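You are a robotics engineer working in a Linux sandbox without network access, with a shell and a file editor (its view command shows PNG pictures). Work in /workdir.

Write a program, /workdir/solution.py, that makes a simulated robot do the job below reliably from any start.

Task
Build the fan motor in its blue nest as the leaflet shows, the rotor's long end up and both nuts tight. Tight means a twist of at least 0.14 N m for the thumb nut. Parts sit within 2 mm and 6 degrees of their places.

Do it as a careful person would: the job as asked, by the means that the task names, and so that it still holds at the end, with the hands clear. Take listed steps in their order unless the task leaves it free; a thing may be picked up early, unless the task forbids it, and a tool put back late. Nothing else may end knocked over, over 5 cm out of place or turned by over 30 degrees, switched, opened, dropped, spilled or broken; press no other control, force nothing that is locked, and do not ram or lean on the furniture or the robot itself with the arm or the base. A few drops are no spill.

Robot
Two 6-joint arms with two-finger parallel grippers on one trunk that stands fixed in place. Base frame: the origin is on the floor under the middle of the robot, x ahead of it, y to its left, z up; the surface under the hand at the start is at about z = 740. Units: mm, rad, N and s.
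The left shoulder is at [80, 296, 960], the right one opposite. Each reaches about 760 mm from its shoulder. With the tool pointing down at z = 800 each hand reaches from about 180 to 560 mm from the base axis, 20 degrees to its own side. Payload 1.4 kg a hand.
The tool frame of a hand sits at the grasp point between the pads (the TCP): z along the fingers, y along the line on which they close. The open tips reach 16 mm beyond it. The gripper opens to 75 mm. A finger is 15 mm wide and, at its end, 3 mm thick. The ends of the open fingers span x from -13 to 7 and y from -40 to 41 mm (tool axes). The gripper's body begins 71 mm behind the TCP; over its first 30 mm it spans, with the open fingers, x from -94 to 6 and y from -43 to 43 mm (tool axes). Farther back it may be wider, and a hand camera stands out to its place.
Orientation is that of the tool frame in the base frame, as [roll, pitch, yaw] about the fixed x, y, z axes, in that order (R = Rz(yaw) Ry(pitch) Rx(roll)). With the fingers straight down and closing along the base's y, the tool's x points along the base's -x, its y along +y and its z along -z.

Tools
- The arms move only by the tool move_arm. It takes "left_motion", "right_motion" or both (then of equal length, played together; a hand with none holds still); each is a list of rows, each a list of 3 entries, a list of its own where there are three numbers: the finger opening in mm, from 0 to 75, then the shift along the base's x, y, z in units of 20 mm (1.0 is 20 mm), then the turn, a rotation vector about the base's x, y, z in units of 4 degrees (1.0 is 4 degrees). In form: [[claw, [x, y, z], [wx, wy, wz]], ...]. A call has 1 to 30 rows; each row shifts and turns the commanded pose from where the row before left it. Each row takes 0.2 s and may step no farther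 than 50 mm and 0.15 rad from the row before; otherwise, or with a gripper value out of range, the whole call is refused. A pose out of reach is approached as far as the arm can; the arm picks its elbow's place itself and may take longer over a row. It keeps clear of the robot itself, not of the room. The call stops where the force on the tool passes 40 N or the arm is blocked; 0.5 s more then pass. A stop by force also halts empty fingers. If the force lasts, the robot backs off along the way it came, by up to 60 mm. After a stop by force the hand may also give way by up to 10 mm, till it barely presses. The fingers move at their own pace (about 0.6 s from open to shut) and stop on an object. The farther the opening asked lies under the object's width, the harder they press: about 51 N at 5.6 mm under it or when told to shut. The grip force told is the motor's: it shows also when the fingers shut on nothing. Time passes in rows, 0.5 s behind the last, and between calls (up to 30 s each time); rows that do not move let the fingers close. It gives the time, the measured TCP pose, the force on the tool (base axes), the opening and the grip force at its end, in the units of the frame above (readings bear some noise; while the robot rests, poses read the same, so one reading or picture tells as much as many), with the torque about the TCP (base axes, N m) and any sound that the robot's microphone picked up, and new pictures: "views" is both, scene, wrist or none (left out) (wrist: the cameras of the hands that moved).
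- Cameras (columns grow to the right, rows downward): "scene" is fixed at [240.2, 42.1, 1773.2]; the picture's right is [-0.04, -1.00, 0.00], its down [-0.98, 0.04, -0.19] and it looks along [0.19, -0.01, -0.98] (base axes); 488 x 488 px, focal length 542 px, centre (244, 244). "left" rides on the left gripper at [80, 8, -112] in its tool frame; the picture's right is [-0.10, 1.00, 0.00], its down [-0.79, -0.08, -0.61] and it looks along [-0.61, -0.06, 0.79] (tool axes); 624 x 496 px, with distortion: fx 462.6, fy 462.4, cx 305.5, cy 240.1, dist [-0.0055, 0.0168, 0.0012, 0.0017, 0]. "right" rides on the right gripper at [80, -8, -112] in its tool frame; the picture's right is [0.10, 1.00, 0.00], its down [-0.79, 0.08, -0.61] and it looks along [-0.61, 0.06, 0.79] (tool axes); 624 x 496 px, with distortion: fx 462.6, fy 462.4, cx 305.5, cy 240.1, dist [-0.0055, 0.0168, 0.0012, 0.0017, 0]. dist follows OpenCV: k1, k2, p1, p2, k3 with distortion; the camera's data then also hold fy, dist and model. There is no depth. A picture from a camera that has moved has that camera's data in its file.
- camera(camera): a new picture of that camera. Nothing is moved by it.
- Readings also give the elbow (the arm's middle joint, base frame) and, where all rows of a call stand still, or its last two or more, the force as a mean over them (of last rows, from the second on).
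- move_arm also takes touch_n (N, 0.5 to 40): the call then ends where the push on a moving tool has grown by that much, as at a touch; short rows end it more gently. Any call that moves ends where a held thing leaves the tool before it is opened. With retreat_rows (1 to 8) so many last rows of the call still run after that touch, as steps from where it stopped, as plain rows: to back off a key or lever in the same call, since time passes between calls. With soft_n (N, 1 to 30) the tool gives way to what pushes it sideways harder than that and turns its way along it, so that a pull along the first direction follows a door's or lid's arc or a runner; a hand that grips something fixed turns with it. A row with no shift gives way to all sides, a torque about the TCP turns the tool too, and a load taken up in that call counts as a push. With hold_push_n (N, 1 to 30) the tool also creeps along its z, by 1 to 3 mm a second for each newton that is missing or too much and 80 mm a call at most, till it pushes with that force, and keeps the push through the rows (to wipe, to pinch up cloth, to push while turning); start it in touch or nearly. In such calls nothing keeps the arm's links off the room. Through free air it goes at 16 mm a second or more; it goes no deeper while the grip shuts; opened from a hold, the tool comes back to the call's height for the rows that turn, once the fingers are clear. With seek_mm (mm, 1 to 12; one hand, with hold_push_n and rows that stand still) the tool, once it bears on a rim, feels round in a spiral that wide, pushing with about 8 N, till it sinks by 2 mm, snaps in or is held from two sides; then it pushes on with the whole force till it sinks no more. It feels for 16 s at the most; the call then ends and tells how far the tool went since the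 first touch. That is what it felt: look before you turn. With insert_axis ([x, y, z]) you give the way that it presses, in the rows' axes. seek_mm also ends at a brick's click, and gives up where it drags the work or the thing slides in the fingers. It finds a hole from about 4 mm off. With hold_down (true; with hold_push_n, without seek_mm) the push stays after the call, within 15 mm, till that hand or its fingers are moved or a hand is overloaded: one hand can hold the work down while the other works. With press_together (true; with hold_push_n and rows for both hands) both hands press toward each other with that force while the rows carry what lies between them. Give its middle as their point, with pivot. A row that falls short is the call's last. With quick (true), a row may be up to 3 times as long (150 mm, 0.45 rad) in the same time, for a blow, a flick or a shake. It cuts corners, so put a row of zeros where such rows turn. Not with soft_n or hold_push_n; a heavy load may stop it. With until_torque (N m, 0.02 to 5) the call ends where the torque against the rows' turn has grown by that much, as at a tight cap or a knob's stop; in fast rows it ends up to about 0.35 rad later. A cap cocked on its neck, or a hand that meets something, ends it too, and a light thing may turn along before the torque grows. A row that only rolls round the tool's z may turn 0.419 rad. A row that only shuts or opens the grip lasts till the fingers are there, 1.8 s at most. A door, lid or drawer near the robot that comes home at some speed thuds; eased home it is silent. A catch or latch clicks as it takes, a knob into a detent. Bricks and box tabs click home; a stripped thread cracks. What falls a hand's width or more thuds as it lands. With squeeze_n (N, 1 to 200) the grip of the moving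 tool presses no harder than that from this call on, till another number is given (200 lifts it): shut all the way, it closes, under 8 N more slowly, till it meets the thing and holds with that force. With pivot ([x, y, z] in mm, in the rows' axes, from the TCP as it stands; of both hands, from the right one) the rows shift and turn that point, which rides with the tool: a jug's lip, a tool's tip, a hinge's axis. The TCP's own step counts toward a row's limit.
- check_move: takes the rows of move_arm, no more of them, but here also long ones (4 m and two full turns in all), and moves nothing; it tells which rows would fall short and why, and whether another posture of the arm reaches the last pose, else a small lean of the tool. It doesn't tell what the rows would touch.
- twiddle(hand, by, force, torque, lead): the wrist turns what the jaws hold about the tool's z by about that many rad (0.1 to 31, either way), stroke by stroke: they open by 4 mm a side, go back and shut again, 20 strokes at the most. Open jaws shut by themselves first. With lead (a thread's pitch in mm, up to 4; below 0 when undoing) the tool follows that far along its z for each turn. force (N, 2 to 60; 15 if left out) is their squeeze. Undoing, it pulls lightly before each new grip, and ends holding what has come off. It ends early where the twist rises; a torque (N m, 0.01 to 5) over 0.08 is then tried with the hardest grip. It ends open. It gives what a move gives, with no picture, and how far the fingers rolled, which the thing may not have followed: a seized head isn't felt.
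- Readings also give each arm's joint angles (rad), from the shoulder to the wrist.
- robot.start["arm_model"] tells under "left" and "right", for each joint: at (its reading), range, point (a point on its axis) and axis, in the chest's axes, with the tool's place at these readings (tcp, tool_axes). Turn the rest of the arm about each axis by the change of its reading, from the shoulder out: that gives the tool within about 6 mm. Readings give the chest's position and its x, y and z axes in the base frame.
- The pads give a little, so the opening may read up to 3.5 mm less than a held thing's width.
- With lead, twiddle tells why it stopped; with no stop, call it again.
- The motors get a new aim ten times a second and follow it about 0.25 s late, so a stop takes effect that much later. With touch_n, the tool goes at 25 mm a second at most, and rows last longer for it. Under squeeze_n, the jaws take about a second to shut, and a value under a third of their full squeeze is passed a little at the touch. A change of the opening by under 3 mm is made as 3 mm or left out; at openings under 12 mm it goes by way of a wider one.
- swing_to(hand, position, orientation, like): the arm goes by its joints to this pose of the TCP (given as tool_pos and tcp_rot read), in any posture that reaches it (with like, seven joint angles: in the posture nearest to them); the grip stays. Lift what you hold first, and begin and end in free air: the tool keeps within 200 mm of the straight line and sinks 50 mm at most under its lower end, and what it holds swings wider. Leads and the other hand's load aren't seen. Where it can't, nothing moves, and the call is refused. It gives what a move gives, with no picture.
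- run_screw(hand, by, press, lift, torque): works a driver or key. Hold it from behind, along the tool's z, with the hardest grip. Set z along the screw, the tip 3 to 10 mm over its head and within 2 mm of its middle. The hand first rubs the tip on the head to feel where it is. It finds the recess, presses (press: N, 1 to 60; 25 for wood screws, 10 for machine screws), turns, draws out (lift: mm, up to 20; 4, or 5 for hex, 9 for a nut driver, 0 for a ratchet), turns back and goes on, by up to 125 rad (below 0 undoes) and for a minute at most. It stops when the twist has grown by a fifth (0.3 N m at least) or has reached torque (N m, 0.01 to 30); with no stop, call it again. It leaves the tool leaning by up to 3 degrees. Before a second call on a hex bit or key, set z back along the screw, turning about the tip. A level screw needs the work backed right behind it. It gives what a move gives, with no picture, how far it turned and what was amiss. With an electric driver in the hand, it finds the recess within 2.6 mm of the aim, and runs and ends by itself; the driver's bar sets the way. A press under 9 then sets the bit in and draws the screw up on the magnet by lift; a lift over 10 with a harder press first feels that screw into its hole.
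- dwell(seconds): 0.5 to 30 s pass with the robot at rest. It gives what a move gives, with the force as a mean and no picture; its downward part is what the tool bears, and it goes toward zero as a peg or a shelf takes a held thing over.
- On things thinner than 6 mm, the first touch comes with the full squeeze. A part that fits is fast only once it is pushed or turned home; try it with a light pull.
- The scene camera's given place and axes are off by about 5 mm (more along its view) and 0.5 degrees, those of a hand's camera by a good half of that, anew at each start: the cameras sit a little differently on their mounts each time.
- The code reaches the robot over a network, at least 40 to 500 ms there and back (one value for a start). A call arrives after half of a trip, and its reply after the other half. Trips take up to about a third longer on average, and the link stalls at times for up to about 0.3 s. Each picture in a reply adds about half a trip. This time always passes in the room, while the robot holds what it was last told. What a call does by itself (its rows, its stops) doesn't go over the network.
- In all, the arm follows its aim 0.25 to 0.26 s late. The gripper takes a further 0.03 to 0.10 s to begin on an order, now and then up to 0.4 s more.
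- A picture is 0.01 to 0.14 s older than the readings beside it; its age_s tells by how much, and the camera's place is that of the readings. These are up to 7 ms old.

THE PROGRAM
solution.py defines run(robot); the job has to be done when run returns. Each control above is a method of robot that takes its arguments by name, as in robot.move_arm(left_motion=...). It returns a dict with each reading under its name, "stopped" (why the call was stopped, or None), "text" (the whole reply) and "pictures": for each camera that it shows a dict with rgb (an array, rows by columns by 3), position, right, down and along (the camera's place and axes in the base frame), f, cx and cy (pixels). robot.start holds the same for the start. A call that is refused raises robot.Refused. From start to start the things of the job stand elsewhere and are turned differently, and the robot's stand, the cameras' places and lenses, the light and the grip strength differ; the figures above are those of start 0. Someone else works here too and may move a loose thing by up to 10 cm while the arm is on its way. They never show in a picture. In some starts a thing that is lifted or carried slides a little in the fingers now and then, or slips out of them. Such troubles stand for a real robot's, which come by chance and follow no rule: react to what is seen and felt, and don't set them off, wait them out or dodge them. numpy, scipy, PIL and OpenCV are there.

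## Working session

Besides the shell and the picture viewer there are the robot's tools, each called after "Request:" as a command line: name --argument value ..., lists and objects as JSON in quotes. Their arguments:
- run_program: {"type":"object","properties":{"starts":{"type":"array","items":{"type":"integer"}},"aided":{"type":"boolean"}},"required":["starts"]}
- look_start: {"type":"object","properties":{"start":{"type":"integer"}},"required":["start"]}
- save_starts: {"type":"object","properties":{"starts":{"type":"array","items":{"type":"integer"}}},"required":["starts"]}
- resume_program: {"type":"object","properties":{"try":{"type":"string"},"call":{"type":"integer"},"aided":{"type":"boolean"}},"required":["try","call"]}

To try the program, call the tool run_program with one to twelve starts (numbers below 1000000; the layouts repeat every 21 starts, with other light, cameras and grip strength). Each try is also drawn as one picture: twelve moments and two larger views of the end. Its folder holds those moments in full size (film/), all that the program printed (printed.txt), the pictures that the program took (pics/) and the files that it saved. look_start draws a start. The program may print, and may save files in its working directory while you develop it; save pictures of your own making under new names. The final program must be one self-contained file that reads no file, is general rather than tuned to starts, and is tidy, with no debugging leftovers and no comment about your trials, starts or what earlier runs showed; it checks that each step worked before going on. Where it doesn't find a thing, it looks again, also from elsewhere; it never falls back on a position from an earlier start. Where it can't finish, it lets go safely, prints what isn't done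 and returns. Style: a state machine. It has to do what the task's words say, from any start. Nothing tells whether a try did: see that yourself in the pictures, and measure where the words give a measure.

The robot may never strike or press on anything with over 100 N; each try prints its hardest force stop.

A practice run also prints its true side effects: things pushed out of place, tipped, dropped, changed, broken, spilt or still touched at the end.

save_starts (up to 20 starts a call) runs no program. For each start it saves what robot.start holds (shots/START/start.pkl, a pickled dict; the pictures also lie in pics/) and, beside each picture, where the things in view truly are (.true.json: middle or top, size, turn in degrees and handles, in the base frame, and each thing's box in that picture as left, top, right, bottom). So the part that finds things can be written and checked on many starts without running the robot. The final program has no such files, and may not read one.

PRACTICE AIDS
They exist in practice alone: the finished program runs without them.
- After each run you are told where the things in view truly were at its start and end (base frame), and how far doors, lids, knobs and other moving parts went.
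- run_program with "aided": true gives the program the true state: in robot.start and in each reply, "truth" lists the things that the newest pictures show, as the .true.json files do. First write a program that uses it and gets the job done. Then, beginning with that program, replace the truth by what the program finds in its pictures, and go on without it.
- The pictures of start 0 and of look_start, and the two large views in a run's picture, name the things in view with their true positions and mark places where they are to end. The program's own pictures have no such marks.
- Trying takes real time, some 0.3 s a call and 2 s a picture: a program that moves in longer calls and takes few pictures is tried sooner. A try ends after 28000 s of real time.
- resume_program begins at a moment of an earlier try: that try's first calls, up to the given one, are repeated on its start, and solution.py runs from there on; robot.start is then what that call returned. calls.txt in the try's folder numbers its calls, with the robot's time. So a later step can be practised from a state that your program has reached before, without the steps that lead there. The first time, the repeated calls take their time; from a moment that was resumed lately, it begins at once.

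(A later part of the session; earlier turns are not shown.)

```bash
cd /workdir && cat src/z_main.py
```

```text
# ---------------------------------------------------------------------------------------------
# The job, as a state machine
# ---------------------------------------------------------------------------------------------

PARKING = {"left": 30, "right": 0}  # headings (degrees) at which an idle arm waits
Scan = collections.namedtuple("Scan", "radius claw headings")
SCANS = (Scan(280, 4, {"left": (6, -14, -34), "right": (22, 0)}),
         Scan(340, OPEN, {"left": (16, -4, -24, -44), "right": (44, 32, 11)}),
         Scan(200, 4, {"left": (20, -15, -50), "right": (50, 15, -20)}))
CALIBRATION = ((0, 0, 340), (28, 8, 290), (-28, 8, 290), (0, -11, 300), (0, 17, 280))  # swing, tilt, distance
SLIDE = 0.4  # a load that bears on something slides outward by about this (mm)
NEAR = 1.5  # a load this near to a height has reached it (mm)
LIGHT, GENTLE, HARD = 2.0, 5.0, 33.0  # pushes (N)
COCKED = 4 * DEG
SLIPPED = 8.0  # a part that has slid this far in the fingers is taken anew (mm)
PECKS, RUBS = 7, 3
PITCH = 0.8  # of the studs' thread (mm)
LAST_TURNS = 2.4  # a nut this near to its seat is turned with the hardest grip (mm)
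STOP_TWIST, TIGHT = 0.25, 0.2  # N m, with a margin over the 0.14 that is asked for
TROUBLES = 9  # in one step, before giving up


class State(enum.Enum):
    FIND_NEST = enum.auto()
    CALIBRATE = enum.auto()
    SURVEY = enum.auto()
    PICK = enum.auto()
    RAISE_ROTOR = enum.auto()
    SET_DOWN = enum.auto()
    INSERT = enum.auto()
    REGRIP = enum.auto()
    RELEASE = enum.auto()
    CHECK = enum.auto()
    PRESS = enum.auto()
    RUN_DOWN = enum.auto()
    TIGHTEN = enum.auto()
    NEXT_STEP = enum.auto()
    RECOVER = enum.auto()
    FINISH = enum.auto()
    GIVE_UP = enum.auto()
    END = enum.auto()


class Job:
    """Each state is the method of its name, which returns the next state or raises Trouble."""

    def __init__(self, robot):
        self.robot = robot
        self.hands = [Hand(robot, name) for name in ("left", "right")]
        self.hand = self.hands[0]
        self.site = self.plan = self.strokes = self.seen = None
        self.calibrated = False
        self.steps = list(STEPS)
        self.counts = collections.Counter()
        self.trouble = ""

    def run(self, state=State.FIND_NEST):
        while state is not State.END:
            enter(self, state)  #D
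            try:
                self.counts[state] += 1
                state = getattr(self, state.name.lower())()
            except (Trouble, self.robot.Refused) as trouble:
                trace("\nTROUBLE", state.name, trouble)  #D
                self.trouble = str(trouble)
                state = State.RECOVER if self.counts[State.RECOVER] < TROUBLES else State.GIVE_UP

    @property
    def step(self):
        return self.steps[0]

    # ----- getting about

    def park(self, hand):
        joints = hand.lookout(PARKING[hand.name] * DEG)
        if np.abs(joints - hand.joints).max() > 0.05:
            self.leave(hand, joints)

    def leave(self, hand, joints, **options):
        """Goes to readings high above the bench."""
        hand.follow([*(self.site.route(hand, hand.model(joints)[0])[:1] if self.site else []), joints], **options)

    def use(self, hand):
        if hand is not self.hand:
            self.park(self.hand)
        self.hand = hand
        return hand

    def travel(self, target, **options):
        self.hand.follow(self.site.route(self.hand, target), pace=24 if self.hand.load else 38, **options)

    def rise(self):
        """Takes the fingers straight up, out from among the studs and parts."""
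        hand = self.hand
        height = BENCH + self.site.top() + 6 - apply(hand.place, gripper_points(hand.opening))[:, 2].min()
        if height > 3:
            hand.follow([hand.nearest(shifted(hand.place, height * UP))], pace=12)

    # ----- finding the way round

    def find_nest(self):
        for hand in self.hands:
            hand.find_mount()
            self.park(hand)
        nest = next((place for place in map(blue_patch, self.wide_views()) if place is not None), None)
        if nest is None:
            raise Trouble("the blue nest is not to be seen")
        self.site = Site(self.hands, nest)
        return State.CALIBRATE

    def wide_views(self):
        yield View(self.robot.camera(camera="scene")["pictures"]["scene"])
        for scan, hand in itertools.product(SCANS, self.hands):
            for heading in scan.headings[hand.name]:
                self.use(hand).follow([hand.lookout(heading * DEG, scan.radius)], look=True)
                yield hand.view()

    def calibrate(self):
        """Each hand looks at the nest from several sides and so learns where it truly is."""
        site, whole = self.site, NEST.joined(REAR)
        for hand in self.hands:
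            self.use(hand)
            bearing, distance = hand.bearing_of(site.nest[:3, 3])
            tilt, found = np.clip((distance - 480) / 4.5, 12, 28) * DEG, 0
            for swing, more, away in CALIBRATION:
                target = hand.sight(site.nest[:3, 3] + 10 * UP, bearing + swing * DEG, tilt + more * DEG, away)
                hand.follow([hand.nearest(shifted(target, UP * max(0, BENCH + 150 - target[2, 3])))], look=True)
                view = hand.view()
                start = view.locate(whole, site.nest, 28, [hand.body()])[0] if found else self.first_sight(view)
                fit = hand.measure(view, whole, site.nest, start=start, spreads=WIDE)
                trace("  cal", hand.name, round(fit.agreement, 2), fit.step * D6)  #D
                if fit.good(0.7):
                    hand.learn(fit, view)
                    found += 1
            if found < 3:
                raise Trouble(f"the {hand.name} hand does not see the nest well")
        self.calibrated = True
        return State.SURVEY

    def first_sight(self, view):
        """The nest in a picture of a hand that is not calibrated. The first hand settles how it is turned."""
        site, others, patch = self.site, [self.hand.body()], blue_patch(view)
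        if patch is None:
            return view.locate(NEST, site.nest, 66, others)[0]
        guesses = [upright(view.eye + (patch[:3, 3] - view.eye) * scale, yaw_of(patch) + yaw * DEG)
                   for scale in (0.93, 1, 1.07) for yaw in (-7, 0, 7, 83, 90, 97)]
        found = view.search(NEST, guesses, 18, others)[0]
        if self.hand is self.hands[0]:
            site.nest = site.home = site.stack = upright(site.nest[:3, 3], wrap(yaw_of(found), math.pi))
        return upright(found[:3, 3], yaw_of(site.nest) + wrap(yaw_of(found) - yaw_of(site.nest), math.pi))

    def survey(self):
        """Charts the bench anew, as things may have been moved, and plans the next move of a part."""
        site, kind = self.site, self.step.kind
        kinds = [step.kind for step in self.steps] + [FALLEN] * (kind is ROTOR)
        chart = Chart(site.nest, site.bodies(), [other for other in KINDS if other in kinds])
        for scan in SCANS:
            for hand in (self.hand, site.other(self.hand)):
                other = site.other(self.use(hand))
                for heading in scan.headings[hand.name]:
                    self.leave(hand, hand.lookout(heading * DEG, scan.radius), claw=scan.claw, look=True)
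                    chart.add(hand.view(), hand.body(), other.spheres(other.joints))
            if len(chart.of_kind(kind) + chart.of_kind(FALLEN)) >= kinds.count(kind):
                break
        site.chart = chart
        trace("  chart", [(p.kind.name, *p.foot[:2].round().tolist()) for p in chart.parts])  #D
        parts = chart.of_kind(kind) or chart.of_kind(FALLEN)
        if not parts:
            raise Trouble(f"no {kind.name} is to be seen on the bench")
        self.park(self.hand)
        self.plan = site.plan(self.step, parts, may_relay=self.counts[State.SET_DOWN] < 2)
        if self.plan is None:
            raise Trouble(f"no hand can bring the {kind.name} to its place")
        p = self.plan  #D
        trace("  plan", p.hand.name, round(p.cost, 1), p.part.foot, np.array([p.tilt, p.take, p.give]) / DEG, p.spot)  #D
        return State.PICK

    # ----- moving a part

    def pick(self):
        plan, hand = self.plan, self.use(self.plan.hand)
        kind, back = plan.part.kind, -level(plan.take)
        hand.attend(plan.part.place, uncertainty([6, 6, 0.1], [0.05, 0.05, 2 if kind.facets else 0.01]))

        def grasp():
            turned = wrap(yaw_of(hand.subject) - plan.take, kind.facets) if kind.facets else 0
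            return kind.grasp(hand.subject[:3, 3], plan.take + turned, plan.tilt)

        def look(reach):
            view, others = hand.view(), self.site.bodies(stout=True)
            start = view.locate(kind.shape, hand.subject, reach, [hand.body(), *others])[0]
            fit = hand.measure(view, kind.shape, None, others, start=start, spreads=WIDE)
            trace("  see", round(fit.agreement, 2), fit.step * D6, "miss", difference(hand.place, grasp()) * D6)  #D
            if not fit.good(0.6 if reach > 20 else 0.42):
                raise Trouble(f"the {kind.name} is no longer where it was")
            hand.learn(fit, view)

        self.travel(shifted(grasp(), 45 * UP + 20 * back), claw=OPEN, look=True)
        look(50)
        hand.go(shifted(grasp(), (26 if kind.square else 14) * UP + 3 * back), pace=16, claw=kind.claw, look=True)
        look(12)
        hand.go(shifted(grasp(), 3 * UP), pace=6, look=True)
        look(6)
        for attempt in range(4):
            tolerance = (0.9 if kind.hold < 5 else 1.5) + 0.25 * attempt
            if np.abs(difference(hand.place, grasp())[:3]).max() < tolerance:
                break
            hand.settle(grasp(), 0.8 * tolerance)
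            look(4)
        else:
            raise Trouble(f"the fingers do not get round the {kind.name}")
        self.site.chart.parts = [part for part in self.site.chart.parts if part is not plan.part]
        if kind is FALLEN:
            return State.RAISE_ROTOR
        foot = hand.subject[:3, 3]
        if self.take_up(kind, hand.subject) > SLIPPED:
            plan.give = plan.take
            self.stand(foot)
            raise Trouble(f"the {kind.name} has slid in the fingers")
        return State.INSERT if plan.spot is None else State.SET_DOWN

    def take_up(self, kind, place, play=Load.LOOSE):
        """Shuts the fingers on a part, lifts it a little and makes sure of it. Tells how far it has slid."""
        hand = self.hand
        hand.grip(0, squeeze_n=HARDEST)
        load = Load(hand, kind, place)
        trace("  closed", hand.opening, load.held[:3, 3])  #D
        if not load.is_there():
            raise Trouble(f"the fingers missed the {kind.name}")
        load.held[1, 3] = 0
        hand.load, hand.weight, gripped = load, kind.weight, load.held[:3, 3]
        hand.go(shifted(hand.place, 22 * UP), pace=8, look=True)
        load.check(hand.view(), self.site.bodies(stout=True), play)
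        trace(" at", load.held[:3, 3])  #D
        return np.linalg.norm(load.held[:3, 3] - gripped)

    def raise_rotor(self):
        """Tips the fallen rotor up by its long end, in a grip so light that the shaft turns in it."""
        hand = self.hand
        hand.pinch(ROTOR.width)
        route = [hand.nearest(shifted(hand.place, hand.subject[:3, :3] @ way)) for way in FALLEN.RAISING]
        hand.follow(route, pace=4, free=False)
        hand.grip(0, squeeze_n=40)
        hanging = upright((hand.place @ Load.PADS)[:3, 3] - (ROTOR.height - 10) * UP)
        self.take_up(ROTOR, hanging, Load.SWUNG)
        return State.SET_DOWN

    def holding(self, foot, square_to=None):
        """The tool's pose at which the load stands upright at `foot`, with the planned heading."""
        load = self.hand.load
        yaw = yaw_of(load.place) + self.plan.give - heading_of(self.hand.place)
        if square_to is not None and load.kind.square:
            yaw += wrap(yaw_of(square_to) - yaw, 90 * DEG)
        return upright(foot, yaw) @ inverse(load.held)

    def set_down(self):
        """Takes the load to a bare spot, to be picked anew from there."""
        self.travel(self.holding(self.plan.spot + 25 * UP))
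        self.stand(self.plan.spot)
        return State.SURVEY

    def stand(self, spot):
        """Lowers the load until the bench bears it, and lets it go."""
        hand = self.hand
        hand.go(self.holding(spot + min(8, hand.load.place[2, 3] - spot[2]) * UP), pace=5)
        for depth in range(0, 60, 4):
            hand.go(self.holding(spot - depth * UP), pace=1.5, free=False)
            trace(" stand", difference(hand.load.place, upright(spot, yaw_of(hand.load.place))) * D6)  #D
            height = hand.load.place[2, 3] - spot[2]
            if height > 5 - depth:
                break
        hand.go(self.holding(spot + (height + 2) * UP), pace=3, free=False, look=True)
        with contextlib.suppress(Trouble):
            hand.load.check(hand.view())
        hand.go(self.holding(spot + (height - 1.5) * UP), pace=1.5, free=False)
        trace(" stood", difference(hand.load.place, upright(spot, yaw_of(hand.load.place))) * D6)  #D
        self.let_go(40)

    def let_go(self, rise):
        hand, kind = self.hand, self.hand.load.kind
        hand.weight = 0.0
        hand.ease()
        hand.load = None
        hand.grip(kind.release_claw())
        hand.go(shifted(hand.place, rise * UP), pace=10)

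    # ----- fitting a part

    def offset(self):
        """Where the load's foot is: its distance from the line of its seat, and its height."""
        foot = apply(inverse(self.site.seat(self.step, 0)), self.hand.load.place[:3, 3])
        return float(np.linalg.norm(foot[:2])), float(foot[2])

    def in_line(self, height, aside=0.0):
        return self.holding(self.site.seat(self.step, height)[:3, 3] + aside, self.site.stack)

    def look_at_stack(self):
        """High over its first gate, a long part may leave the stack out of the picture."""
        self.site.observe(self.hand, needed=self.offset()[1] < self.step.gates[0] + 22)

    def move_load(self, *heights, aside=0.0, look=True, **options):
        hand = self.hand
        route = [hand.fine(self.in_line(height, aside), hand.load.place[:3, 3]) for height in heights]
        hand.follow(route, look=look, **options)
        if look:
            self.look_at_stack()
        trace(" ->", np.array(heights), (difference(hand.place, self.in_line(0))[3:] / DEG).round(1),  #D
              apply(inverse(self.site.seat(self.step, 0)), hand.load.place[:3, 3]).round(1), hand.push[2] or "")  #D
        return self.offset()

    def insert(self):
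        hand, site, step = self.hand, self.site, self.step
        site.attend(hand)
        self.travel(self.in_line(site.top() + HOVER + 3), look=True)
        self.look_at_stack()
        trace(" hover", self.offset())  #D
        self.descend(step.gates[0] + 3)
        for gate in step.gates:
            self.drive(gate + 3, GENTLE)
            self.pass_gate(gate, step.force if gate == step.gates[-1] else GENTLE)
        self.drive(step.rest, step.force)
        return State.REGRIP if step is LOWER_BEARING else State.RELEASE

    def descend(self, goal):
        """Brings the load down in line through free air, looking on the way."""
        for _ in range(6):
            height = self.offset()[1]
            if height < goal + 2:
                return
            self.move_load(max(height - 28, goal + 7 * (height > goal + 16)), pace=7)
        raise Trouble(f"something holds the {self.step.name} up")

    def pass_gate(self, gate, most):
        """Sets the load on the rim and rubs it into line until it goes in; later tries feel round about."""
        step, hand = self.step, self.hand
        shallow = step.rest > gate - step.through
        inward = -SLIDE * level(hand.bearing_of(self.site.stack[:3, 3])[0])
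        for peck in range(PECKS):
            if self.offset()[1] < gate - step.through:
                return
            aside, tolerance = 0.8 * level(2.4 * peck) * (peck > 1), 0.8 + 0.1 * peck
            if peck:
                hand.ease()
                self.move_load(gate + 7, aside=aside + inward, pace=3, look=False)
                self.move_load(gate + 3, aside=aside + inward, pace=2)
            off, height = self.move_load(gate + 1, gate - 3.5, aside=aside + inward, pace=1.5, free=False)
            for _ in range(RUBS):
                if height > gate - step.through and (off > tolerance or height > gate + 0.5):
                    hand.push = -LIGHT * UP
                    off, height = self.move_load(height - 0.5, aside=aside, pace=1, free=False)
            in_mouth = height < gate - 0.7 or off < tolerance and height < gate + 0.5
            if in_mouth and (shallow or self.drive(gate - step.through - NEAR, most, LIGHT)):
                return
        raise Trouble(f"the {step.name} does not go in")

    def drive(self, goal, most, force=0.0):
        """Lowers the load where it is guided, with the push that a tight fit needs. Tells whether it got there."""
        hand, height = self.hand, self.offset()[1]
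        force = max(force, -hand.push[2])
        while height > goal + NEAR and force <= most:
            hand.push, stride = -force * UP, 3 if force > 1.5 else 10
            target = max(goal - 1.5, height - stride)
            before, height = height, self.move_load(target, pace=stride / 3.5, free=False)[1]
            force = max(0.0, force + (2 if before - height < 1 else 0.3 * (height - target)))
        return height <= goal + NEAR

    def push_down(self, joints, force):
        """Presses down from these readings with a force that rises slowly, and takes it off again."""
        hand, aims = self.hand, []
        for push in np.r_[np.linspace(-hand.push[2], force, 4 + int(force / 2.5))[1:], force, force]:
            hand.push = -push * UP
            aims.append(hand.aim_for(joints, 0))
        hand.play(aims, hand.claw)
        trace("  pushed", force, hand.reply[hand.name + "_ft_force"])  #D
        hand.ease()

    def regrip(self):
        """Takes the bearing anew by its upper edge, so that the fingers keep it square as they push it in."""
        hand, site, step, plan = self.hand, self.site, self.step, self.plan

        def grasp():
            return BEARING.grasp(site.seat(step, step.rest + 2.2)[:3, 3], plan.give, plan.tilt)

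        self.push_down(hand.joints, 2 * GENTLE)
        self.let_go(2)
        for _ in range(4):
            site.observe(hand, [(BEARING.shape, site.seat(step, step.rest))])
            trace(" regrip", difference(hand.place, grasp()) * D6)  #D
            if np.abs(difference(hand.place, grasp())[:3] / [1.3, 1.3, 0.7]).max() < 1:
                break
            hand.settle(grasp(), 0.6)
        hand.grip(0)
        trace(" regripped", hand.opening)  #D
        if BEARING.is_held(hand.opening):
            self.push_down(hand.joints, HARD - 3)
        hand.grip(BEARING.release_claw())
        return State.CHECK

    def release(self):
        hand, step = self.hand, self.step
        if step.kind is not NUT:
            hand.weight = 0.0
            self.push_down(hand.joints, min(HARD, 5 - hand.push[2]))
        self.let_go(max(10.0, self.site.top() + 8 - self.offset()[1] - step.kind.hold))
        return State.CHECK

    def find_on_stack(self, view, heights):
        """The step's part on the stack, at about one of the given heights, or None."""
        site, kind = self.site, self.step.kind
        others, spread = [self.hand.body(), *site.bodies()], uncertainty([0.5, 0.5, 2], [1, 1, 1] if kind.square else [4, 4, 1])
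        fits = [view.fit(kind.shape, site.seat(self.step, height), spread, others) for height in heights]
        fit = max(fits, key=lambda found: found.agreement)
        trace(" on stack", round(fit.agreement, 2), fit.count, difference(fit.place, site.seat(self.step, 0)) * D6)  #D
        return fit.place if fit.good() else None

    def check(self):
        """Looks whether the part is home, and decides what it still needs."""
        hand, site, step = self.hand, self.site, self.step
        self.rise()
        site.attend(hand)
        foot = site.seat(step, step.seat + step.kind.face)[:3, 3]
        bearing, distance = hand.bearing_of(foot)
        target = hand.sight(foot, bearing, np.clip((distance - 440) / 5, 10, 30) * DEG, 190)
        self.travel(shifted(target, UP * max(0, BENCH + OVER_ALL + 18 - target[2, 3])), claw=OPEN, look=True)
        view = site.observe(hand, [(step.kind.shape, site.seat(step, step.rest))], kept=0.3)
        self.seen = self.find_on_stack(view, np.arange(step.seat, step.gates[0] + 3, 2.5))
        if self.seen is None:
            return State.SURVEY
        foot = apply(inverse(site.seat(step, 0)), self.seen[:3, 3])
        if step.kind is NUT and foot[2] < step.gates[0] - step.through:
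            return State.NEXT_STEP if self.counts["tight"] and foot[2] < step.seat + LAST_TURNS else State.RUN_DOWN
        pressed = self.counts[State.PRESS]
        is_home = foot[2] < step.seat + (1.9 if pressed or step.kind.square else 1.2) and (lean_of(self.seen) < COCKED or pressed > 3)
        if is_home and (pressed or step.rest == step.seat):
            return State.NEXT_STEP
        if pressed < 4:
            return State.PRESS
        raise Trouble(f"the {step.name} does not go home")

    def press(self):
        """Presses the part home with the fingertips; one that is cocked is pressed toward its high side."""
        hand, site, step, plan = self.hand, self.site, self.step, self.plan
        relative = inverse(site.stack) @ self.seen
        face, span = apply(relative, step.kind.face * UP), step.span
        if step is LOWER_BEARING and lean_of(relative) > COCKED:
            face, span = face - 8.5 * unit(relative[:3, 2] * [1, 1, 0]), 4

        def above(height):
            return pressing(apply(site.stack, face) + height * UP, plan.give, plan.tilt)

        clear = max(20.0, site.top() + 12 - relative[2, 3] - step.kind.face)
        self.travel(above(clear + 4), claw=step.span + 14)
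        for height, claw in ((14, step.span + 14), (4, span)):
            hand.follow([hand.fine(above(height), site.stack[:3, 3])], pace=height, claw=claw, look=True)
            site.observe(hand, [(step.kind.shape, site.stack @ relative)])
            trace(" press", difference(hand.place, above(0)) * D6)  #D
        hand.settle(above(2), 1.3)
        trace(" press", difference(hand.place, above(0)) * D6)  #D
        joints = hand.fine(above(0), site.stack[:3, 3])
        hand.follow([joints], pace=1.5, free=False)
        self.push_down(joints, min(HARD, 24 + 4 * self.counts[State.PRESS]))
        hand.go(above(10), pace=5)
        hand.go(above(clear), pace=12, claw=step.span + 14)
        return State.CHECK

    # ----- nuts

    def at_nut(self, heading):
        return turning(self.seen[:3, 3], heading, self.strokes.tilt)

    def strokes_for(self, way):
        """How many strokes take the nut this far down its thread."""
        return math.ceil(way / PITCH * 2 * math.pi / np.ptp(self.strokes.headings))

    def arc(self, headings):
        route, joints = [], self.hand.joints
        for heading in headings:
            joints = self.hand.joints_for(self.at_nut(heading), joints)[0]
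            route.append(joints)
        return route

    def see_nut(self):
        """Measures the nut's height on its stud."""
        height = apply(inverse(self.site.stack), self.seen[:3, 3])[2]
        view = self.site.observe(self.hand, [(NUT.shape, self.seen)])
        place = self.find_on_stack(view, [height])
        if place is None:
            raise Trouble("the nut does not show on its stud")
        height = apply(inverse(self.site.stack), place[:3, 3])[2]
        self.seen = self.site.seat(self.step, height)
        trace("  yaw", [t["yaw"] for t in self.robot.truth or [] if t["name"] == "thumb nut" and t["centre"][2] > 800], end="")  #D
        return height

    def grip_nut(self, squeeze):
        hand = self.hand
        hand.settle(self.at_nut(self.strokes.headings[0]), 1.6)
        trace("  nut miss", difference(hand.place, self.at_nut(self.strokes.headings[0]))[:3])  #D
        hand.grip(0, squeeze_n=squeeze)
        if abs(hand.opening - NUT.width + 1) > 3.5:
            raise Trouble("the fingers missed the nut")

    def turn_back(self):
        """Lets the nut go, swings back to the beginning of a stroke and tells the nut's height."""
        hand, headings = self.hand, self.strokes.headings
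        hand.ease()
        hand.grip(NUT_CLAW)
        back = [heading for heading in headings[:0:-1] if heading > heading_of(hand.place)]
        hand.follow(self.arc([*back, headings[0]]), look=True)
        return self.see_nut()

    def run_down(self):
        """Starts the nut on its thread and turns it most of the way down, with a light grip."""
        site, step = self.site, self.step
        self.counts["tight"] = 0
        self.park(self.hand)
        self.strokes = site.strokes(step)
        if self.strokes is None:
            raise Trouble("no hand can turn the nut")
        hand, headings = self.use(self.strokes.hand), self.strokes.headings
        trace("  strokes", hand.name, np.array([self.strokes[1], headings[0], headings[-1]]) / DEG)  #D
        site.attend(hand)
        middle = headings[len(headings) // 2]
        self.travel(shifted(self.at_nut(middle), 38 * UP), claw=NUT_CLAW, look=True)
        self.see_nut()
        hand.go(shifted(self.at_nut(middle), 12 * UP), pace=10, look=True)
        self.see_nut()
        hand.go(self.at_nut(middle), pace=4)
        hand.follow(self.arc([heading for heading in headings if heading < middle]), look=True)
        self.see_nut()
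        heights, patience = [self.turn_back()], self.strokes_for(1.4)
        while heights[-1] > step.seat + LAST_TURNS:
            if len(heights) > patience and heights[-1 - patience] - heights[-1] < 0.3:
                raise Trouble("the nut does not run down")
            self.grip_nut(14)
            hand.push = -1.0 * UP * (heights[-1] > step.rest - 0.6)
            hand.follow(self.arc(headings[1:]), pace=32, free=False)
            trace("  turned", hand.opening, round(hand.twist(self.seen[:3, 3]), 2), difference(hand.place, self.at_nut(headings[-1])) * D6)  #D
            heights.append(self.turn_back())
        return State.TIGHTEN

    def feel_twists(self):
        """Turns a little way in steps, and yields the twists that are read once the play is taken up."""
        for angle in range(5, 38, 4):
            self.hand.follow(self.arc([self.strokes.headings[0] - angle * DEG]), pace=14, free=False)
            if angle > 5:
                trace(" felt [%.2f]" % self.hand.twist(self.seen[:3, 3]))  #D
                yield self.hand.twist(self.seen[:3, 3])

    def tighten(self):
        """Turns on until the twist has stopped the hand twice, and measures it against that of the empty hand."""
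        hand, idle, stops = self.hand, np.mean(list(self.feel_twists())), 0
        for _ in range(self.strokes_for(LAST_TURNS + 2) + 6):
            self.turn_back()
            self.grip_nut(HARDEST)
            if stops < 2:
                hand.follow(self.arc(self.strokes.headings[1:]), pace=28, free=False, until_torque=STOP_TWIST)
                stops = stops + 1 if hand.reply["stopped"] else 0
            elif any(twist - idle > TIGHT for twist in self.feel_twists()):
                break
            else:
                stops = 1
        else:
            raise Trouble("the nut does not come tight")
        self.counts["tight"] = 1
        hand.ease()
        hand.grip(NUT_CLAW)
        return State.CHECK

    # ----- between the steps

    def next_step(self):
        step = self.steps.pop(0)
        self.site.built = self.site.built.joined(step.kind.shape, (*step.centre, step.seat))
        self.site.mishaps.clear()
        self.counts.clear()
        return State.SURVEY if self.steps else State.FINISH

    def recover(self):
        """Gets the hand clear, and takes up the step again from what is then seen."""
        hand, plan = self.hand, self.plan
        hand.ease()
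        if not self.calibrated:
            return State.FIND_NEST
        self.site.mishaps.append((hand, hand.place))
        if hand.load and hand.load.is_there():
            off, height = self.offset()
            if off < 3 and height < self.step.gates[-1] - self.step.through:
                return State.RELEASE
            hand.go(shifted(hand.place, 8 * UP), pace=4)
            if self.counts[State.INSERT] % 2 and plan.spot is None and not self.counts[State.GIVE_UP]:
                return State.INSERT
            plan.give, plan.spot = self.site.free_spot(hand, hand, plan.part, plan.tilt) or (plan.take, plan.part.foot)
            return State.SET_DOWN
        hand.load, hand.weight = None, 0.0
        if hand.claw < ROTOR.width:
            hand.grip(min(OPEN, hand.opening + 6), squeeze_n=HARDEST)
        return State.CHECK

    def finish(self):
        for hand in self.hands:
            self.park(hand)
        print("The motor is built and both nuts are tight.")
        return State.END

    def give_up(self):
        """Leaves a held part standing safely, takes the hands clear and tells what is left to do."""
        print(f"Not done: {', '.join(step.name for step in self.steps)}. Last trouble: {self.trouble}.")
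        try:
            state = self.recover()
            if state in (State.RELEASE, State.SET_DOWN):
                getattr(self, state.name.lower())()
            if self.calibrated:
                self.rise()
            self.park(self.hand)
        except (Trouble, self.robot.Refused) as trouble:
            print(f"The {self.hand.name} hand stays where it is: {trouble}.")
        return State.END


def run(robot):
    Job(robot).run()
```

```bash
cd /workdir && cat src/e_hand.py
```

```text
# ---------------------------------------------------------------------------------------------
# A hand: where it truly is, and how to take it somewhere
# ---------------------------------------------------------------------------------------------

OPEN = 75.0
HARDEST = 200.0
FRICTION = np.array([5.5, 15.0, 8.0, 6.5, 7.5, 5.0]) * 1e-3  # how far each joint trails its aim (rad)
SCATTER = np.array([1.5, 3.0, 3.5, 3.5, 2.0, 2.0]) * 1e-3  # of where a joint comes to rest (rad)
WANDER = 0.7  # of where the tool comes to rest besides (mm)
PLAY = np.array([3.0, 0.5, 0.5, 1.0, 2.0, 1.0]) * 1e-3  # half the backlash of each joint (rad)
STIFFNESS = np.array([80.0, 80.0, 80.0, 10.0, 10.0, 10.0])  # N m per rad
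LINK_MASSES = (1.2, 1.0, 0.45, 0.4, 0.75)
NO_FORCE = np.zeros(3)

# The errors that each hand learns from its pictures.
OFFSETS, SAG, SLACK, TOOL, FRAME, LOCAL, SUBJECT = (slice(i, i + 6) for i in range(0, 42, 6))
ERROR_SPREAD = np.r_[0.0, [0.04] * 5, 0.06 / STIFFNESS, [0.4] * 6, [1.5] * 3, 0.01, 0.01, 0.0,
                     25.0, 25.0, 6.0, 0.012, 0.012, 0.08, [0.5] * 3, [0.002] * 3, [0.0] * 6]
SURPRISE = 18.0  # chi-square of a fit that the known doubt does not explain
UPSET = uncertainty(2.5, 0.6)
MIDDLE = np.array([520.0, 0.0, BENCH])  # the frame's own error turns about this point


class Trouble(Exception):
    """Something went otherwise than planned; the step may be tried again."""


def lever(arm):
    """Turns a nudge about one point into the same nudge about a point `arm` further."""
    matrix = np.eye(6)
    matrix[:3, 3:] = np.cross(arm, np.eye(3))
    return matrix


class Lag:
    """Learns where the joints rest beside their aim: off by a droop, and behind by friction."""

    def __init__(self):
        self.values = np.r_[np.zeros(6), FRICTION]
        self.doubt = np.diag(np.r_[[0.002] * 6, 0.25 * FRICTION, [1.0] * 3, [0.0] * 3] ** 2)

    def offset(self, lead):
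        """`lead` is the way that each joint went last, from -1 to 1."""
        return self.values[:6] - lead * self.values[6:]

    def lose_command(self):
        """Allows for the robot having set its commanded pose anew, as it does after a stop."""
        self.doubt[12:, 12:] += uncertainty(8, 2)

    def learn(self, surprise, lead, way, per_drift):
        """Takes in how far the joints missed. Returns the share of it that is drift of the commanded pose."""
        self.doubt += np.diag(np.r_[np.r_[[0.0015] * 6, 0.15 * FRICTION] ** 2 * way, [0.15 ** 2] * 3, [0.0] * 3])
        moved = np.abs(lead) > 0.99
        slopes, per_mm = np.hstack([np.eye(6), -np.diag(lead), per_drift])[moved], per_drift[moved, :3]
        spread = slopes @ self.doubt @ slopes.T + np.diag(SCATTER[moved] ** 2) + per_mm @ per_mm.T * WANDER ** 2
        weighted = np.linalg.solve(spread, surprise[moved])
        step = self.doubt @ slopes.T @ weighted * 4 / max(4.0, math.sqrt(surprise[moved] @ weighted))
        self.doubt -= self.doubt @ slopes.T @ np.linalg.solve(spread, slopes @ self.doubt)
        self.values += step[:12]
        return step[12:]


class Hand:
    """Poses are true ones, in the frame that the nest fixes; `joints` are the motors' readings."""

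    def __init__(self, robot, name):
        self.robot = robot
        self.name = name
        self.side = 1 if name == "left" else -1
        self.chain = Chain(robot.start, name)
        self.errors = np.zeros(len(ERROR_SPREAD))
        self.errors[SAG] = 0.08 / STIFFNESS
        self.doubt = np.diag(ERROR_SPREAD ** 2)
        self.lag = Lag()
        self.subject = None
        self.load = None
        self.weight = 0.0
        self.push = NO_FORCE
        self.slack = np.zeros(6)
        self.claw = OPEN
        self.joints = np.array(robot.start[name + "_joint angles"])[self.chain.used]
        self.take(robot.start)
        self.command, self.aim = self.read, self.joints
        self.mount = inverse(self.read) @ View(robot.start["pictures"][name]).camera

    # ----- readings

    def take(self, reply):
        self.reply = reply
        self.read = pose(reply[self.name + "_tool_pos"],
                         Rotation.from_euler("xyz", reply[self.name + "_tcp_rot"]).as_matrix())
        self.opening = reply[self.name + "_opening"]
        joints = np.array(reply[self.name + "_joint angles"])[self.chain.used]
        weights = np.array([5.0] * 3 + [0.7e3] * 3)  # against the noise of the joints' own readings
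        slopes = self.chain.jacobian(joints) * weights[:, None]
        miss = difference(self.read, self.chain.forward(joints)) * weights
        self.pass_through(joints + np.linalg.solve(slopes.T @ slopes + 1e6 * np.eye(6), slopes.T @ miss))

    def pass_through(self, joints):
        """Follows the backlash, and lets the local error fade with the way gone."""
        self.slack = np.clip(self.slack + (joints - self.joints) / PLAY, -1, 1)
        kept = math.exp(-np.linalg.norm(joints - self.joints) / 0.6)
        self.joints = joints
        self.errors[LOCAL] *= kept
        self.doubt[LOCAL] *= kept
        self.doubt[:, LOCAL] *= kept
        self.doubt[LOCAL, LOCAL] += np.diag(ERROR_SPREAD[LOCAL] ** 2) * (1 - kept ** 2) * 1.3

    def twist(self, axis):
        """The torque that the motors tell of, about the upright line through `axis` (N m)."""
        force = self.reply[self.name + "_ft_force"]
        return self.reply[self.name + "_torque"][2] + np.cross(self.place[:3, 3] - axis, force)[2] / 1000

    def model(self, joints):
        """The true pose at these readings, and how it depends on the errors."""
        tool, points, axes = self.chain.frames(joints)
        centres = [points[1:3].mean(0), points[2:4].mean(0), points[3], points[4], apply(tool, [-43, 0, -95])]
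        torque = (np.cross(tool[:3, 3] - points, -self.push - self.weight * UP) * axes).sum(1) / 1000
        for link, (mass, centre) in enumerate(zip(LINK_MASSES, centres)):
            torque[:link + 2] += (np.cross(centre - points, -9.81e-3 * mass * UP) * axes).sum(1)[:link + 2]
        slack = -PLAY * self.slack
        e = self.errors
        true_joints = joints + e[OFFSETS] + e[SAG] * torque + (1 + e[SLACK]) * slack
        place = nudged(pose(MIDDLE), e[FRAME]) @ pose(-MIDDLE) @ self.chain.forward(true_joints)
        place = nudged(place @ nudged(np.eye(4), e[TOOL]), e[LOCAL])
        jacobian = self.chain.jacobian(true_joints)
        return place, np.hstack([jacobian, jacobian * torque, jacobian * slack, np.kron(np.eye(2), place[:3, :3]),
                                 lever(place[:3, 3] - MIDDLE - e[FRAME][:3]), np.eye(6), np.zeros((6, 6))])

    @property
    def place(self):
        return self.model(self.joints)[0]

    def joints_for(self, target, joints=None):
        """The readings at which the tool is at `target`, and what is missed (mm)."""
        joints = self.chain.guess(target) if joints is None else joints
        for _ in range(2):
            joints, miss = self.chain.solve(self.chain.forward(joints) @ inverse(self.model(joints)[0]) @ target, joints)
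        return joints, miss

    def reach(self, target, bend=0.7):
        """The readings for `target` if it lies well within reach, else None."""
        joints, miss = self.joints_for(target)
        room = np.minimum(joints - self.chain.limits[:, 0], self.chain.limits[:, 1] - joints)
        return joints if miss < 0.5 and joints[2] > bend and room.min() > 0.12 else None

    def bearing_of(self, point):
        """The heading that points straight out from the shoulder toward `point`, and its distance."""
        way = np.asarray(point)[:2] - self.chain.points[0][:2]
        return math.atan2(way[1], way[0]), float(np.linalg.norm(way))

    def nearest(self, target):
        """The readings for `target`, drawn toward the shoulder as far as is needed to reach it."""
        heading = self.bearing_of(target[:3, 3])[0]
        for back in range(0, 300, 8):
            joints = self.reach(shifted(target, -back * level(heading)), 0.62)
            if joints is not None:
                return joints
        raise Trouble(f"a pose is out of the {self.name} arm's reach")

    def spheres(self, joints):
        """Balls (x, y, z, radius) that cover the arm from the shoulder to the fingertips."""
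        tool, points, _ = self.chain.frames(joints)
        links = np.vstack([np.linspace(points[1], points[2], 6), np.linspace(points[2], points[3], 6), points[4]])
        return np.vstack([np.c_[links, np.full(len(links), 60.0)],
                          np.c_[apply(tool, HAND_BALLS[:, :3]), HAND_BALLS[:, 3]]])

    def body(self):
        return gripper_shape(self.opening, self.side), self.place

    # ----- pictures

    def view(self):
        """A picture from this hand's camera, at the pose that the camera is believed to have."""
        if self.name not in (self.reply.get("pictures") or {}):
            self.reply = {**self.reply, "pictures": self.robot.camera(camera=self.name)["pictures"]}
        view = View(self.reply["pictures"][self.name])
        view.camera = self.place @ self.mount
        return view

    def find_mount(self):
        """Measures how the camera sits, from the outline of the fingers."""
        view = self.view()
        view.camera = self.mount
        fingers = Shape()
        fingers.samples = gripper_shape(self.opening, self.side).samples
        tries = []
        for depth in (-4, 0, 4):
            start = pose(view.camera[:3, 2] * depth)
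            shift, score = view.best_shift(fingers, start, 30)
            tries.append((score, shifted(start, (view.rays(view.centre + shift) - view.rays(view.centre)) * 130)))
        fit = view.fit(fingers, np.eye(4), uncertainty(3, 0.25), start=max(tries, key=lambda t: t[0])[1],
                       spreads=WIDE)
        if fit.good(0.75):
            self.mount = inverse(fit.place) @ self.mount
        return fit.good(0.75)

    def attend(self, place, covariance):
        """Makes a loose thing the subject, whose pose is then learnt along with the hand's errors."""
        self.subject = place
        self.errors[SUBJECT] = 0
        self.doubt[SUBJECT] = self.doubt[:, SUBJECT] = 0
        self.doubt[SUBJECT, SUBJECT] = covariance

    def loosen(self, home, covariance, kept):
        """Allows for the subject having been pushed about within its play round `home`."""
        self.subject = nudged(home, kept * difference(self.subject, home))
        self.doubt[SUBJECT] *= kept
        self.doubt[:, SUBJECT] *= kept
        self.doubt[SUBJECT, SUBJECT] += covariance * (1 - kept ** 2)

    def measure(self, view, shape, place=None, others=(), wary=True, **options):
        """Fits a fixed thing at `place`, or else the subject. A surprise is put down to a passing error."""
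        expected = self.subject if place is None else place
        tool, slopes = self.model(self.joints)
        slopes = -lever(expected[:3, 3] - tool[:3, 3]) @ slopes
        slopes[:, SUBJECT] = np.eye(6) * (place is None)
        covariance = slopes @ self.doubt @ slopes.T
        fit = view.fit(shape, expected, covariance, [self.body(), *others], **options)
        fit.slopes, fit.covariance, fit.step = slopes, covariance, difference(fit.place, expected)
        if wary and fit.good() and fit.step @ np.linalg.solve(covariance, fit.step) > SURPRISE:
            trace("(!)", end="")  #D
            self.doubt[LOCAL, LOCAL] += UPSET
            return self.measure(view, shape, place, others, wary=False, start=fit.place)
        return fit

    def learn(self, fit, view):
        record("fit", self, fit=fit)  #D
        shared = self.doubt @ fit.slopes.T
        self.errors += shared @ np.linalg.solve(fit.covariance, fit.step)
        self.doubt -= shared @ np.linalg.solve(np.eye(6) + fit.information @ fit.covariance, fit.information) @ shared.T
        self.doubt = (self.doubt + self.doubt.T) / 2
        self.doubt[LOCAL, LOCAL] += np.diag(ERROR_SPREAD[LOCAL] ** 2) * 0.03
        if self.subject is not None:
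            self.subject = nudged(self.subject, self.errors[SUBJECT])
            self.errors[SUBJECT] = 0
        view.camera = self.place @ self.mount

    def track(self, view, shape, place=None, others=(), agreement=0.7):
        """Learns from a thing in the picture, searching more widely if it is not where expected."""
        fit = self.measure(view, shape, place, others)
        if fit.count > 40 and fit.agreement < agreement:
            self.doubt[LOCAL, LOCAL] += UPSET
            start = view.locate(shape, self.subject if place is None else place, 36, [self.body(), *others])[0]
            fits = [self.measure(view, shape, place, others, **options)
                    for options in ({}, {"start": start, "spreads": WIDE})]
            fit = max(fits, key=lambda found: found.agreement)
        if fit.good(count=40):
            self.learn(fit, view)
        trace(f"[{fit.agreement:.2f}/{fit.count}]", end="")  #D
        return fit.good(count=40)

    # ----- moves

    def play(self, aims, claw, **options):
        """One row for each set of joint aims, or more where the step would be too long."""
        steps = []
        for aim in aims:
            whole = difference(self.chain.forward(aim), self.command)
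            count = 1 + int(max(np.linalg.norm(whole[:3]) / 47, np.linalg.norm(whole[3:]) / 0.145))
            steps += [whole / count] * count
            self.command, self.aim = nudged(self.command, whole), aim
        self.send(steps, claw, **options)

    def send(self, steps, claw, look=False, **options):
        self.claw = float(claw)
        rows = [[self.claw, (step[:3] / 20).tolist(), (step[3:] / (4 * DEG)).tolist()]
                for step in steps + [np.zeros(6)] * look]
        for first in range(0, len(rows), 30):
            if look and first + 30 >= len(rows):
                options["views"] = "wrist"
            reply = self.robot.move_arm(**{self.name + "_motion": rows[first:first + 30]}, **options)
            self.take(reply)
            record("move", self, options=options)  #D
            if "the measured one" in reply["text"] or "out of reach" in reply["text"]:
                self.command, self.aim = self.read, self.joints
                self.lag.lose_command()
            if "torque grew" in (reply["stopped"] or ""):
                return
            if reply["stopped"]:
                raise Trouble(reply["stopped"])

    def aim_for(self, joints, lead):
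        """The aim at which the joints rest at these readings, under the load and the push."""
        torque = self.chain.jacobian(joints)[:3].T @ (self.push + self.weight * UP) / 1000
        return joints + torque / STIFFNESS - self.lag.offset(lead)

    def spaced(self, route, pace):
        """Joint readings for rows of at most `pace` mm along the route, easing in and out."""
        fine = np.vstack([np.linspace(a, b, 2 + int(np.abs(b - a).max() / 0.05))[:-1]
                          for a, b in zip(route, route[1:])] + [route[-1]])
        poses = [self.chain.forward(joints) for joints in fine]
        steps = np.array([difference(b, a) for a, b in zip(poses, poses[1:])])
        way = np.r_[0, np.cumsum(np.maximum(np.linalg.norm(steps[:, :3], axis=1),
                                            np.linalg.norm(steps[:, 3:], axis=1) * 280) + 1e-9)]
        count = math.ceil(way[-1] / pace) + (way[-1] > pace / 2)
        speeds = np.minimum(1, np.minimum(np.arange(count) + 1, count - np.arange(count)) / 2)
        marks = np.cumsum(speeds) / speeds.sum() * way[-1]
        return np.array([np.interp(marks, way, column) for column in fine.T]).T

    def follow(self, route, pace=38, claw=None, free=True, **options):
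        """Follows a list of joint readings. `free` tells that nothing is touched at the end."""
        start, lead, aims = self.joints, np.zeros(6), []
        for joints in self.spaced([start, *route], pace):
            lead = np.clip(lead + (joints - self.joints) / 1.2e-3, -1, 1)
            aims.append(self.aim_for(joints, lead))
            self.pass_through(joints)
        self.play(aims, self.claw if claw is None else claw, **options)
        if free:
            record("land", self, miss=self.joints - route[-1], lead=lead, way=route[-1] - start)  #D
            axes = block_diag(np.eye(3), self.command[:3, :3])
            per_drift = np.linalg.pinv(self.chain.jacobian(self.joints)) @ axes
            drift = self.lag.learn(self.joints - route[-1], lead, np.linalg.norm(self.joints - start), per_drift)
            self.command = nudged(self.command, axes @ drift)

    def line(self, targets):
        """Joint readings along straight lines through the given poses."""
        route, place, joints = [], self.place, self.joints
        for target in targets:
            step = difference(target, place)
            count = 1 + int(max(np.linalg.norm(step[:3]) / 20, np.linalg.norm(step[3:]) / 0.1))
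            for i in range(count):
                joints, miss = self.joints_for(nudged(place, step * (i + 1) / count), joints)
                if miss > 3 or joints[2] < 0.35:
                    raise Trouble(f"a pose is out of the {self.name} arm's reach")
                route.append(joints)
            place = target
        return route

    def fine(self, target, point):
        """Readings for a pose close by. A small turn of the shoulder is left to the wrist, which is finer."""
        joints = self.line([target])[-1]
        spare = joints[0] - self.joints[0]
        if abs(spare) < 0.005:
            slopes = np.diag([1, 1, 1, 25, 25, 100]) @ lever(point - self.place[:3, 3]) @ self.chain.jacobian(joints)
            joints += np.r_[-spare, np.linalg.lstsq(slopes[:, 1:], slopes[:, 0] * spare, rcond=None)[0]]
        return joints

    def go(self, *targets, **options):
        self.follow(self.line(targets), **options)

    def settle(self, target, tolerance, claw=None):
        """Goes to a pose close by, and again while the readings tell that it was missed."""
        too_high = 0
        for attempt in range(8):
            miss = difference(self.place, target)[:3]
            if np.abs(miss).max() < tolerance * (1 + 0.1 * attempt):
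                return
            too_high = too_high + 1 if miss[2] > 3.5 else 0
            if too_high > 4:
                raise Trouble(f"something holds the {self.name} hand up")
            self.follow([self.fine(target, apply(target, [0, 0, FINGER_END]))], pace=3, claw=claw)

    def ease(self):
        """Ends any push, so that the arm stays where it is when the fingers open."""
        rows, self.push = 2 + int(-self.push[2] / 4), NO_FORCE
        self.play(np.linspace(self.aim, self.aim_for(self.joints, 0), rows)[1:], self.claw)

    def grip(self, claw, **options):
        self.send([np.zeros(6)], claw, **options)

    def pinch(self, width):
        """Grips a thin thing lightly. The squeeze comes out unevenly, so it is read and tried again."""
        claw = width - 0.9
        for _ in range(16):
            with contextlib.suppress(Trouble):
                self.grip(width + 6)
                self.grip(claw, squeeze_n=HARDEST)
                squeeze = self.reply[self.name + "_finger_force"]
                trace(f" pinch {claw:.2f} {self.opening} {squeeze}")  #D
                if 2.5 < squeeze < 10:
                    return
                if self.opening < width - 1.5:
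                    break
                claw += 0.1 if squeeze > 5 else -0.1
        raise Trouble(f"the {self.name} hand finds no light grip")

    def lookout(self, heading, radius=280):
        """The readings at which the camera looks over the bench from high up."""
        target = pose(self.chain.points[0] * [1, 1, 0] + radius * level(heading) + (BENCH + 235) * UP,
                      tool_axes(heading, 5 * DEG))
        return self.chain.solve(target, self.chain.guess(target))[0]

    def sight(self, point, heading, tilt, distance):
        """A pose at which the camera sees `point` beside the fingertips."""
        axes = tool_axes(heading, tilt)
        return pose(point - axes @ (LENS + distance * np.array([-0.41, 0, 0.91])), axes)


class Load:
    """A part between the fingers; its poses are in the tool frame."""

    SNUG = uncertainty([0.5, 0.25, 0.5], [0.3, 0.7, 0.3])
    LOOSE = uncertainty([0.7, 0.5, 4.0], [0.5, 6.0, 0.5])  # along the heading, across it, and up
    SWUNG = uncertainty([4.0, 0.5, 4.0], [0.5, 15.0, 0.5])
    PADS = pose([2, 0, 11])  # a load leans about this point

    def __init__(self, hand, kind, place):
        self.hand = hand
        self.kind = kind
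        self.held = self.anchor = inverse(hand.place) @ place
        self.agreement = None

    @property
    def place(self):
        return self.hand.place @ self.held

    def is_there(self):
        return self.kind.is_held(self.hand.opening)

    def check(self, view, others=(), play=LOOSE):
        """Measures how the part sits in the fingers, since it may have slid."""
        if not self.is_there():
            raise Trouble(f"the {self.kind.name} is not in the fingers")
        tool, others = self.hand.place, [self.hand.body(), *others]
        anchor, pads = tool @ self.anchor, tool @ self.PADS
        axes = lever(anchor[:3, 3] - pads[:3, 3]) @ np.kron(np.eye(2), turn(UP * heading_of(tool)))
        fit = view.fit(self.kind.shape, anchor, axes @ self.SNUG @ axes.T, others, start=self.place)
        moved = separation(fit.place, anchor) > 1.2
        if self.agreement is None or moved or fit.agreement < self.agreement - 0.12:
            leaning = [pads @ pose(rotation=turn([0, lean * DEG, 0])) @ inverse(pads) @ self.place
                       for lean in range(-30, 31, 5)]
            starts = [fit.place, view.search(self.kind.shape, leaning, 40, others)[0]]
            loose = max((view.fit(self.kind.shape, anchor, axes @ play @ axes.T, others, start, spreads)
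                         for start, spreads in zip(starts, (NARROW, WIDE))), key=lambda found: found.agreement)
            if moved or loose.agreement > fit.agreement + 0.05:
                fit = loose
                trace(" slid", difference(inverse(tool) @ fit.place, self.anchor) * D6, end="")  #D
            if not fit.good(0.45):
                raise Trouble(f"the {self.kind.name} does not sit well in the fingers")
            self.anchor, self.agreement = inverse(tool) @ fit.place, fit.agreement
        trace(f"[h{fit.agreement:.2f}]", end="")  #D
        self.held = inverse(tool) @ fit.place
```

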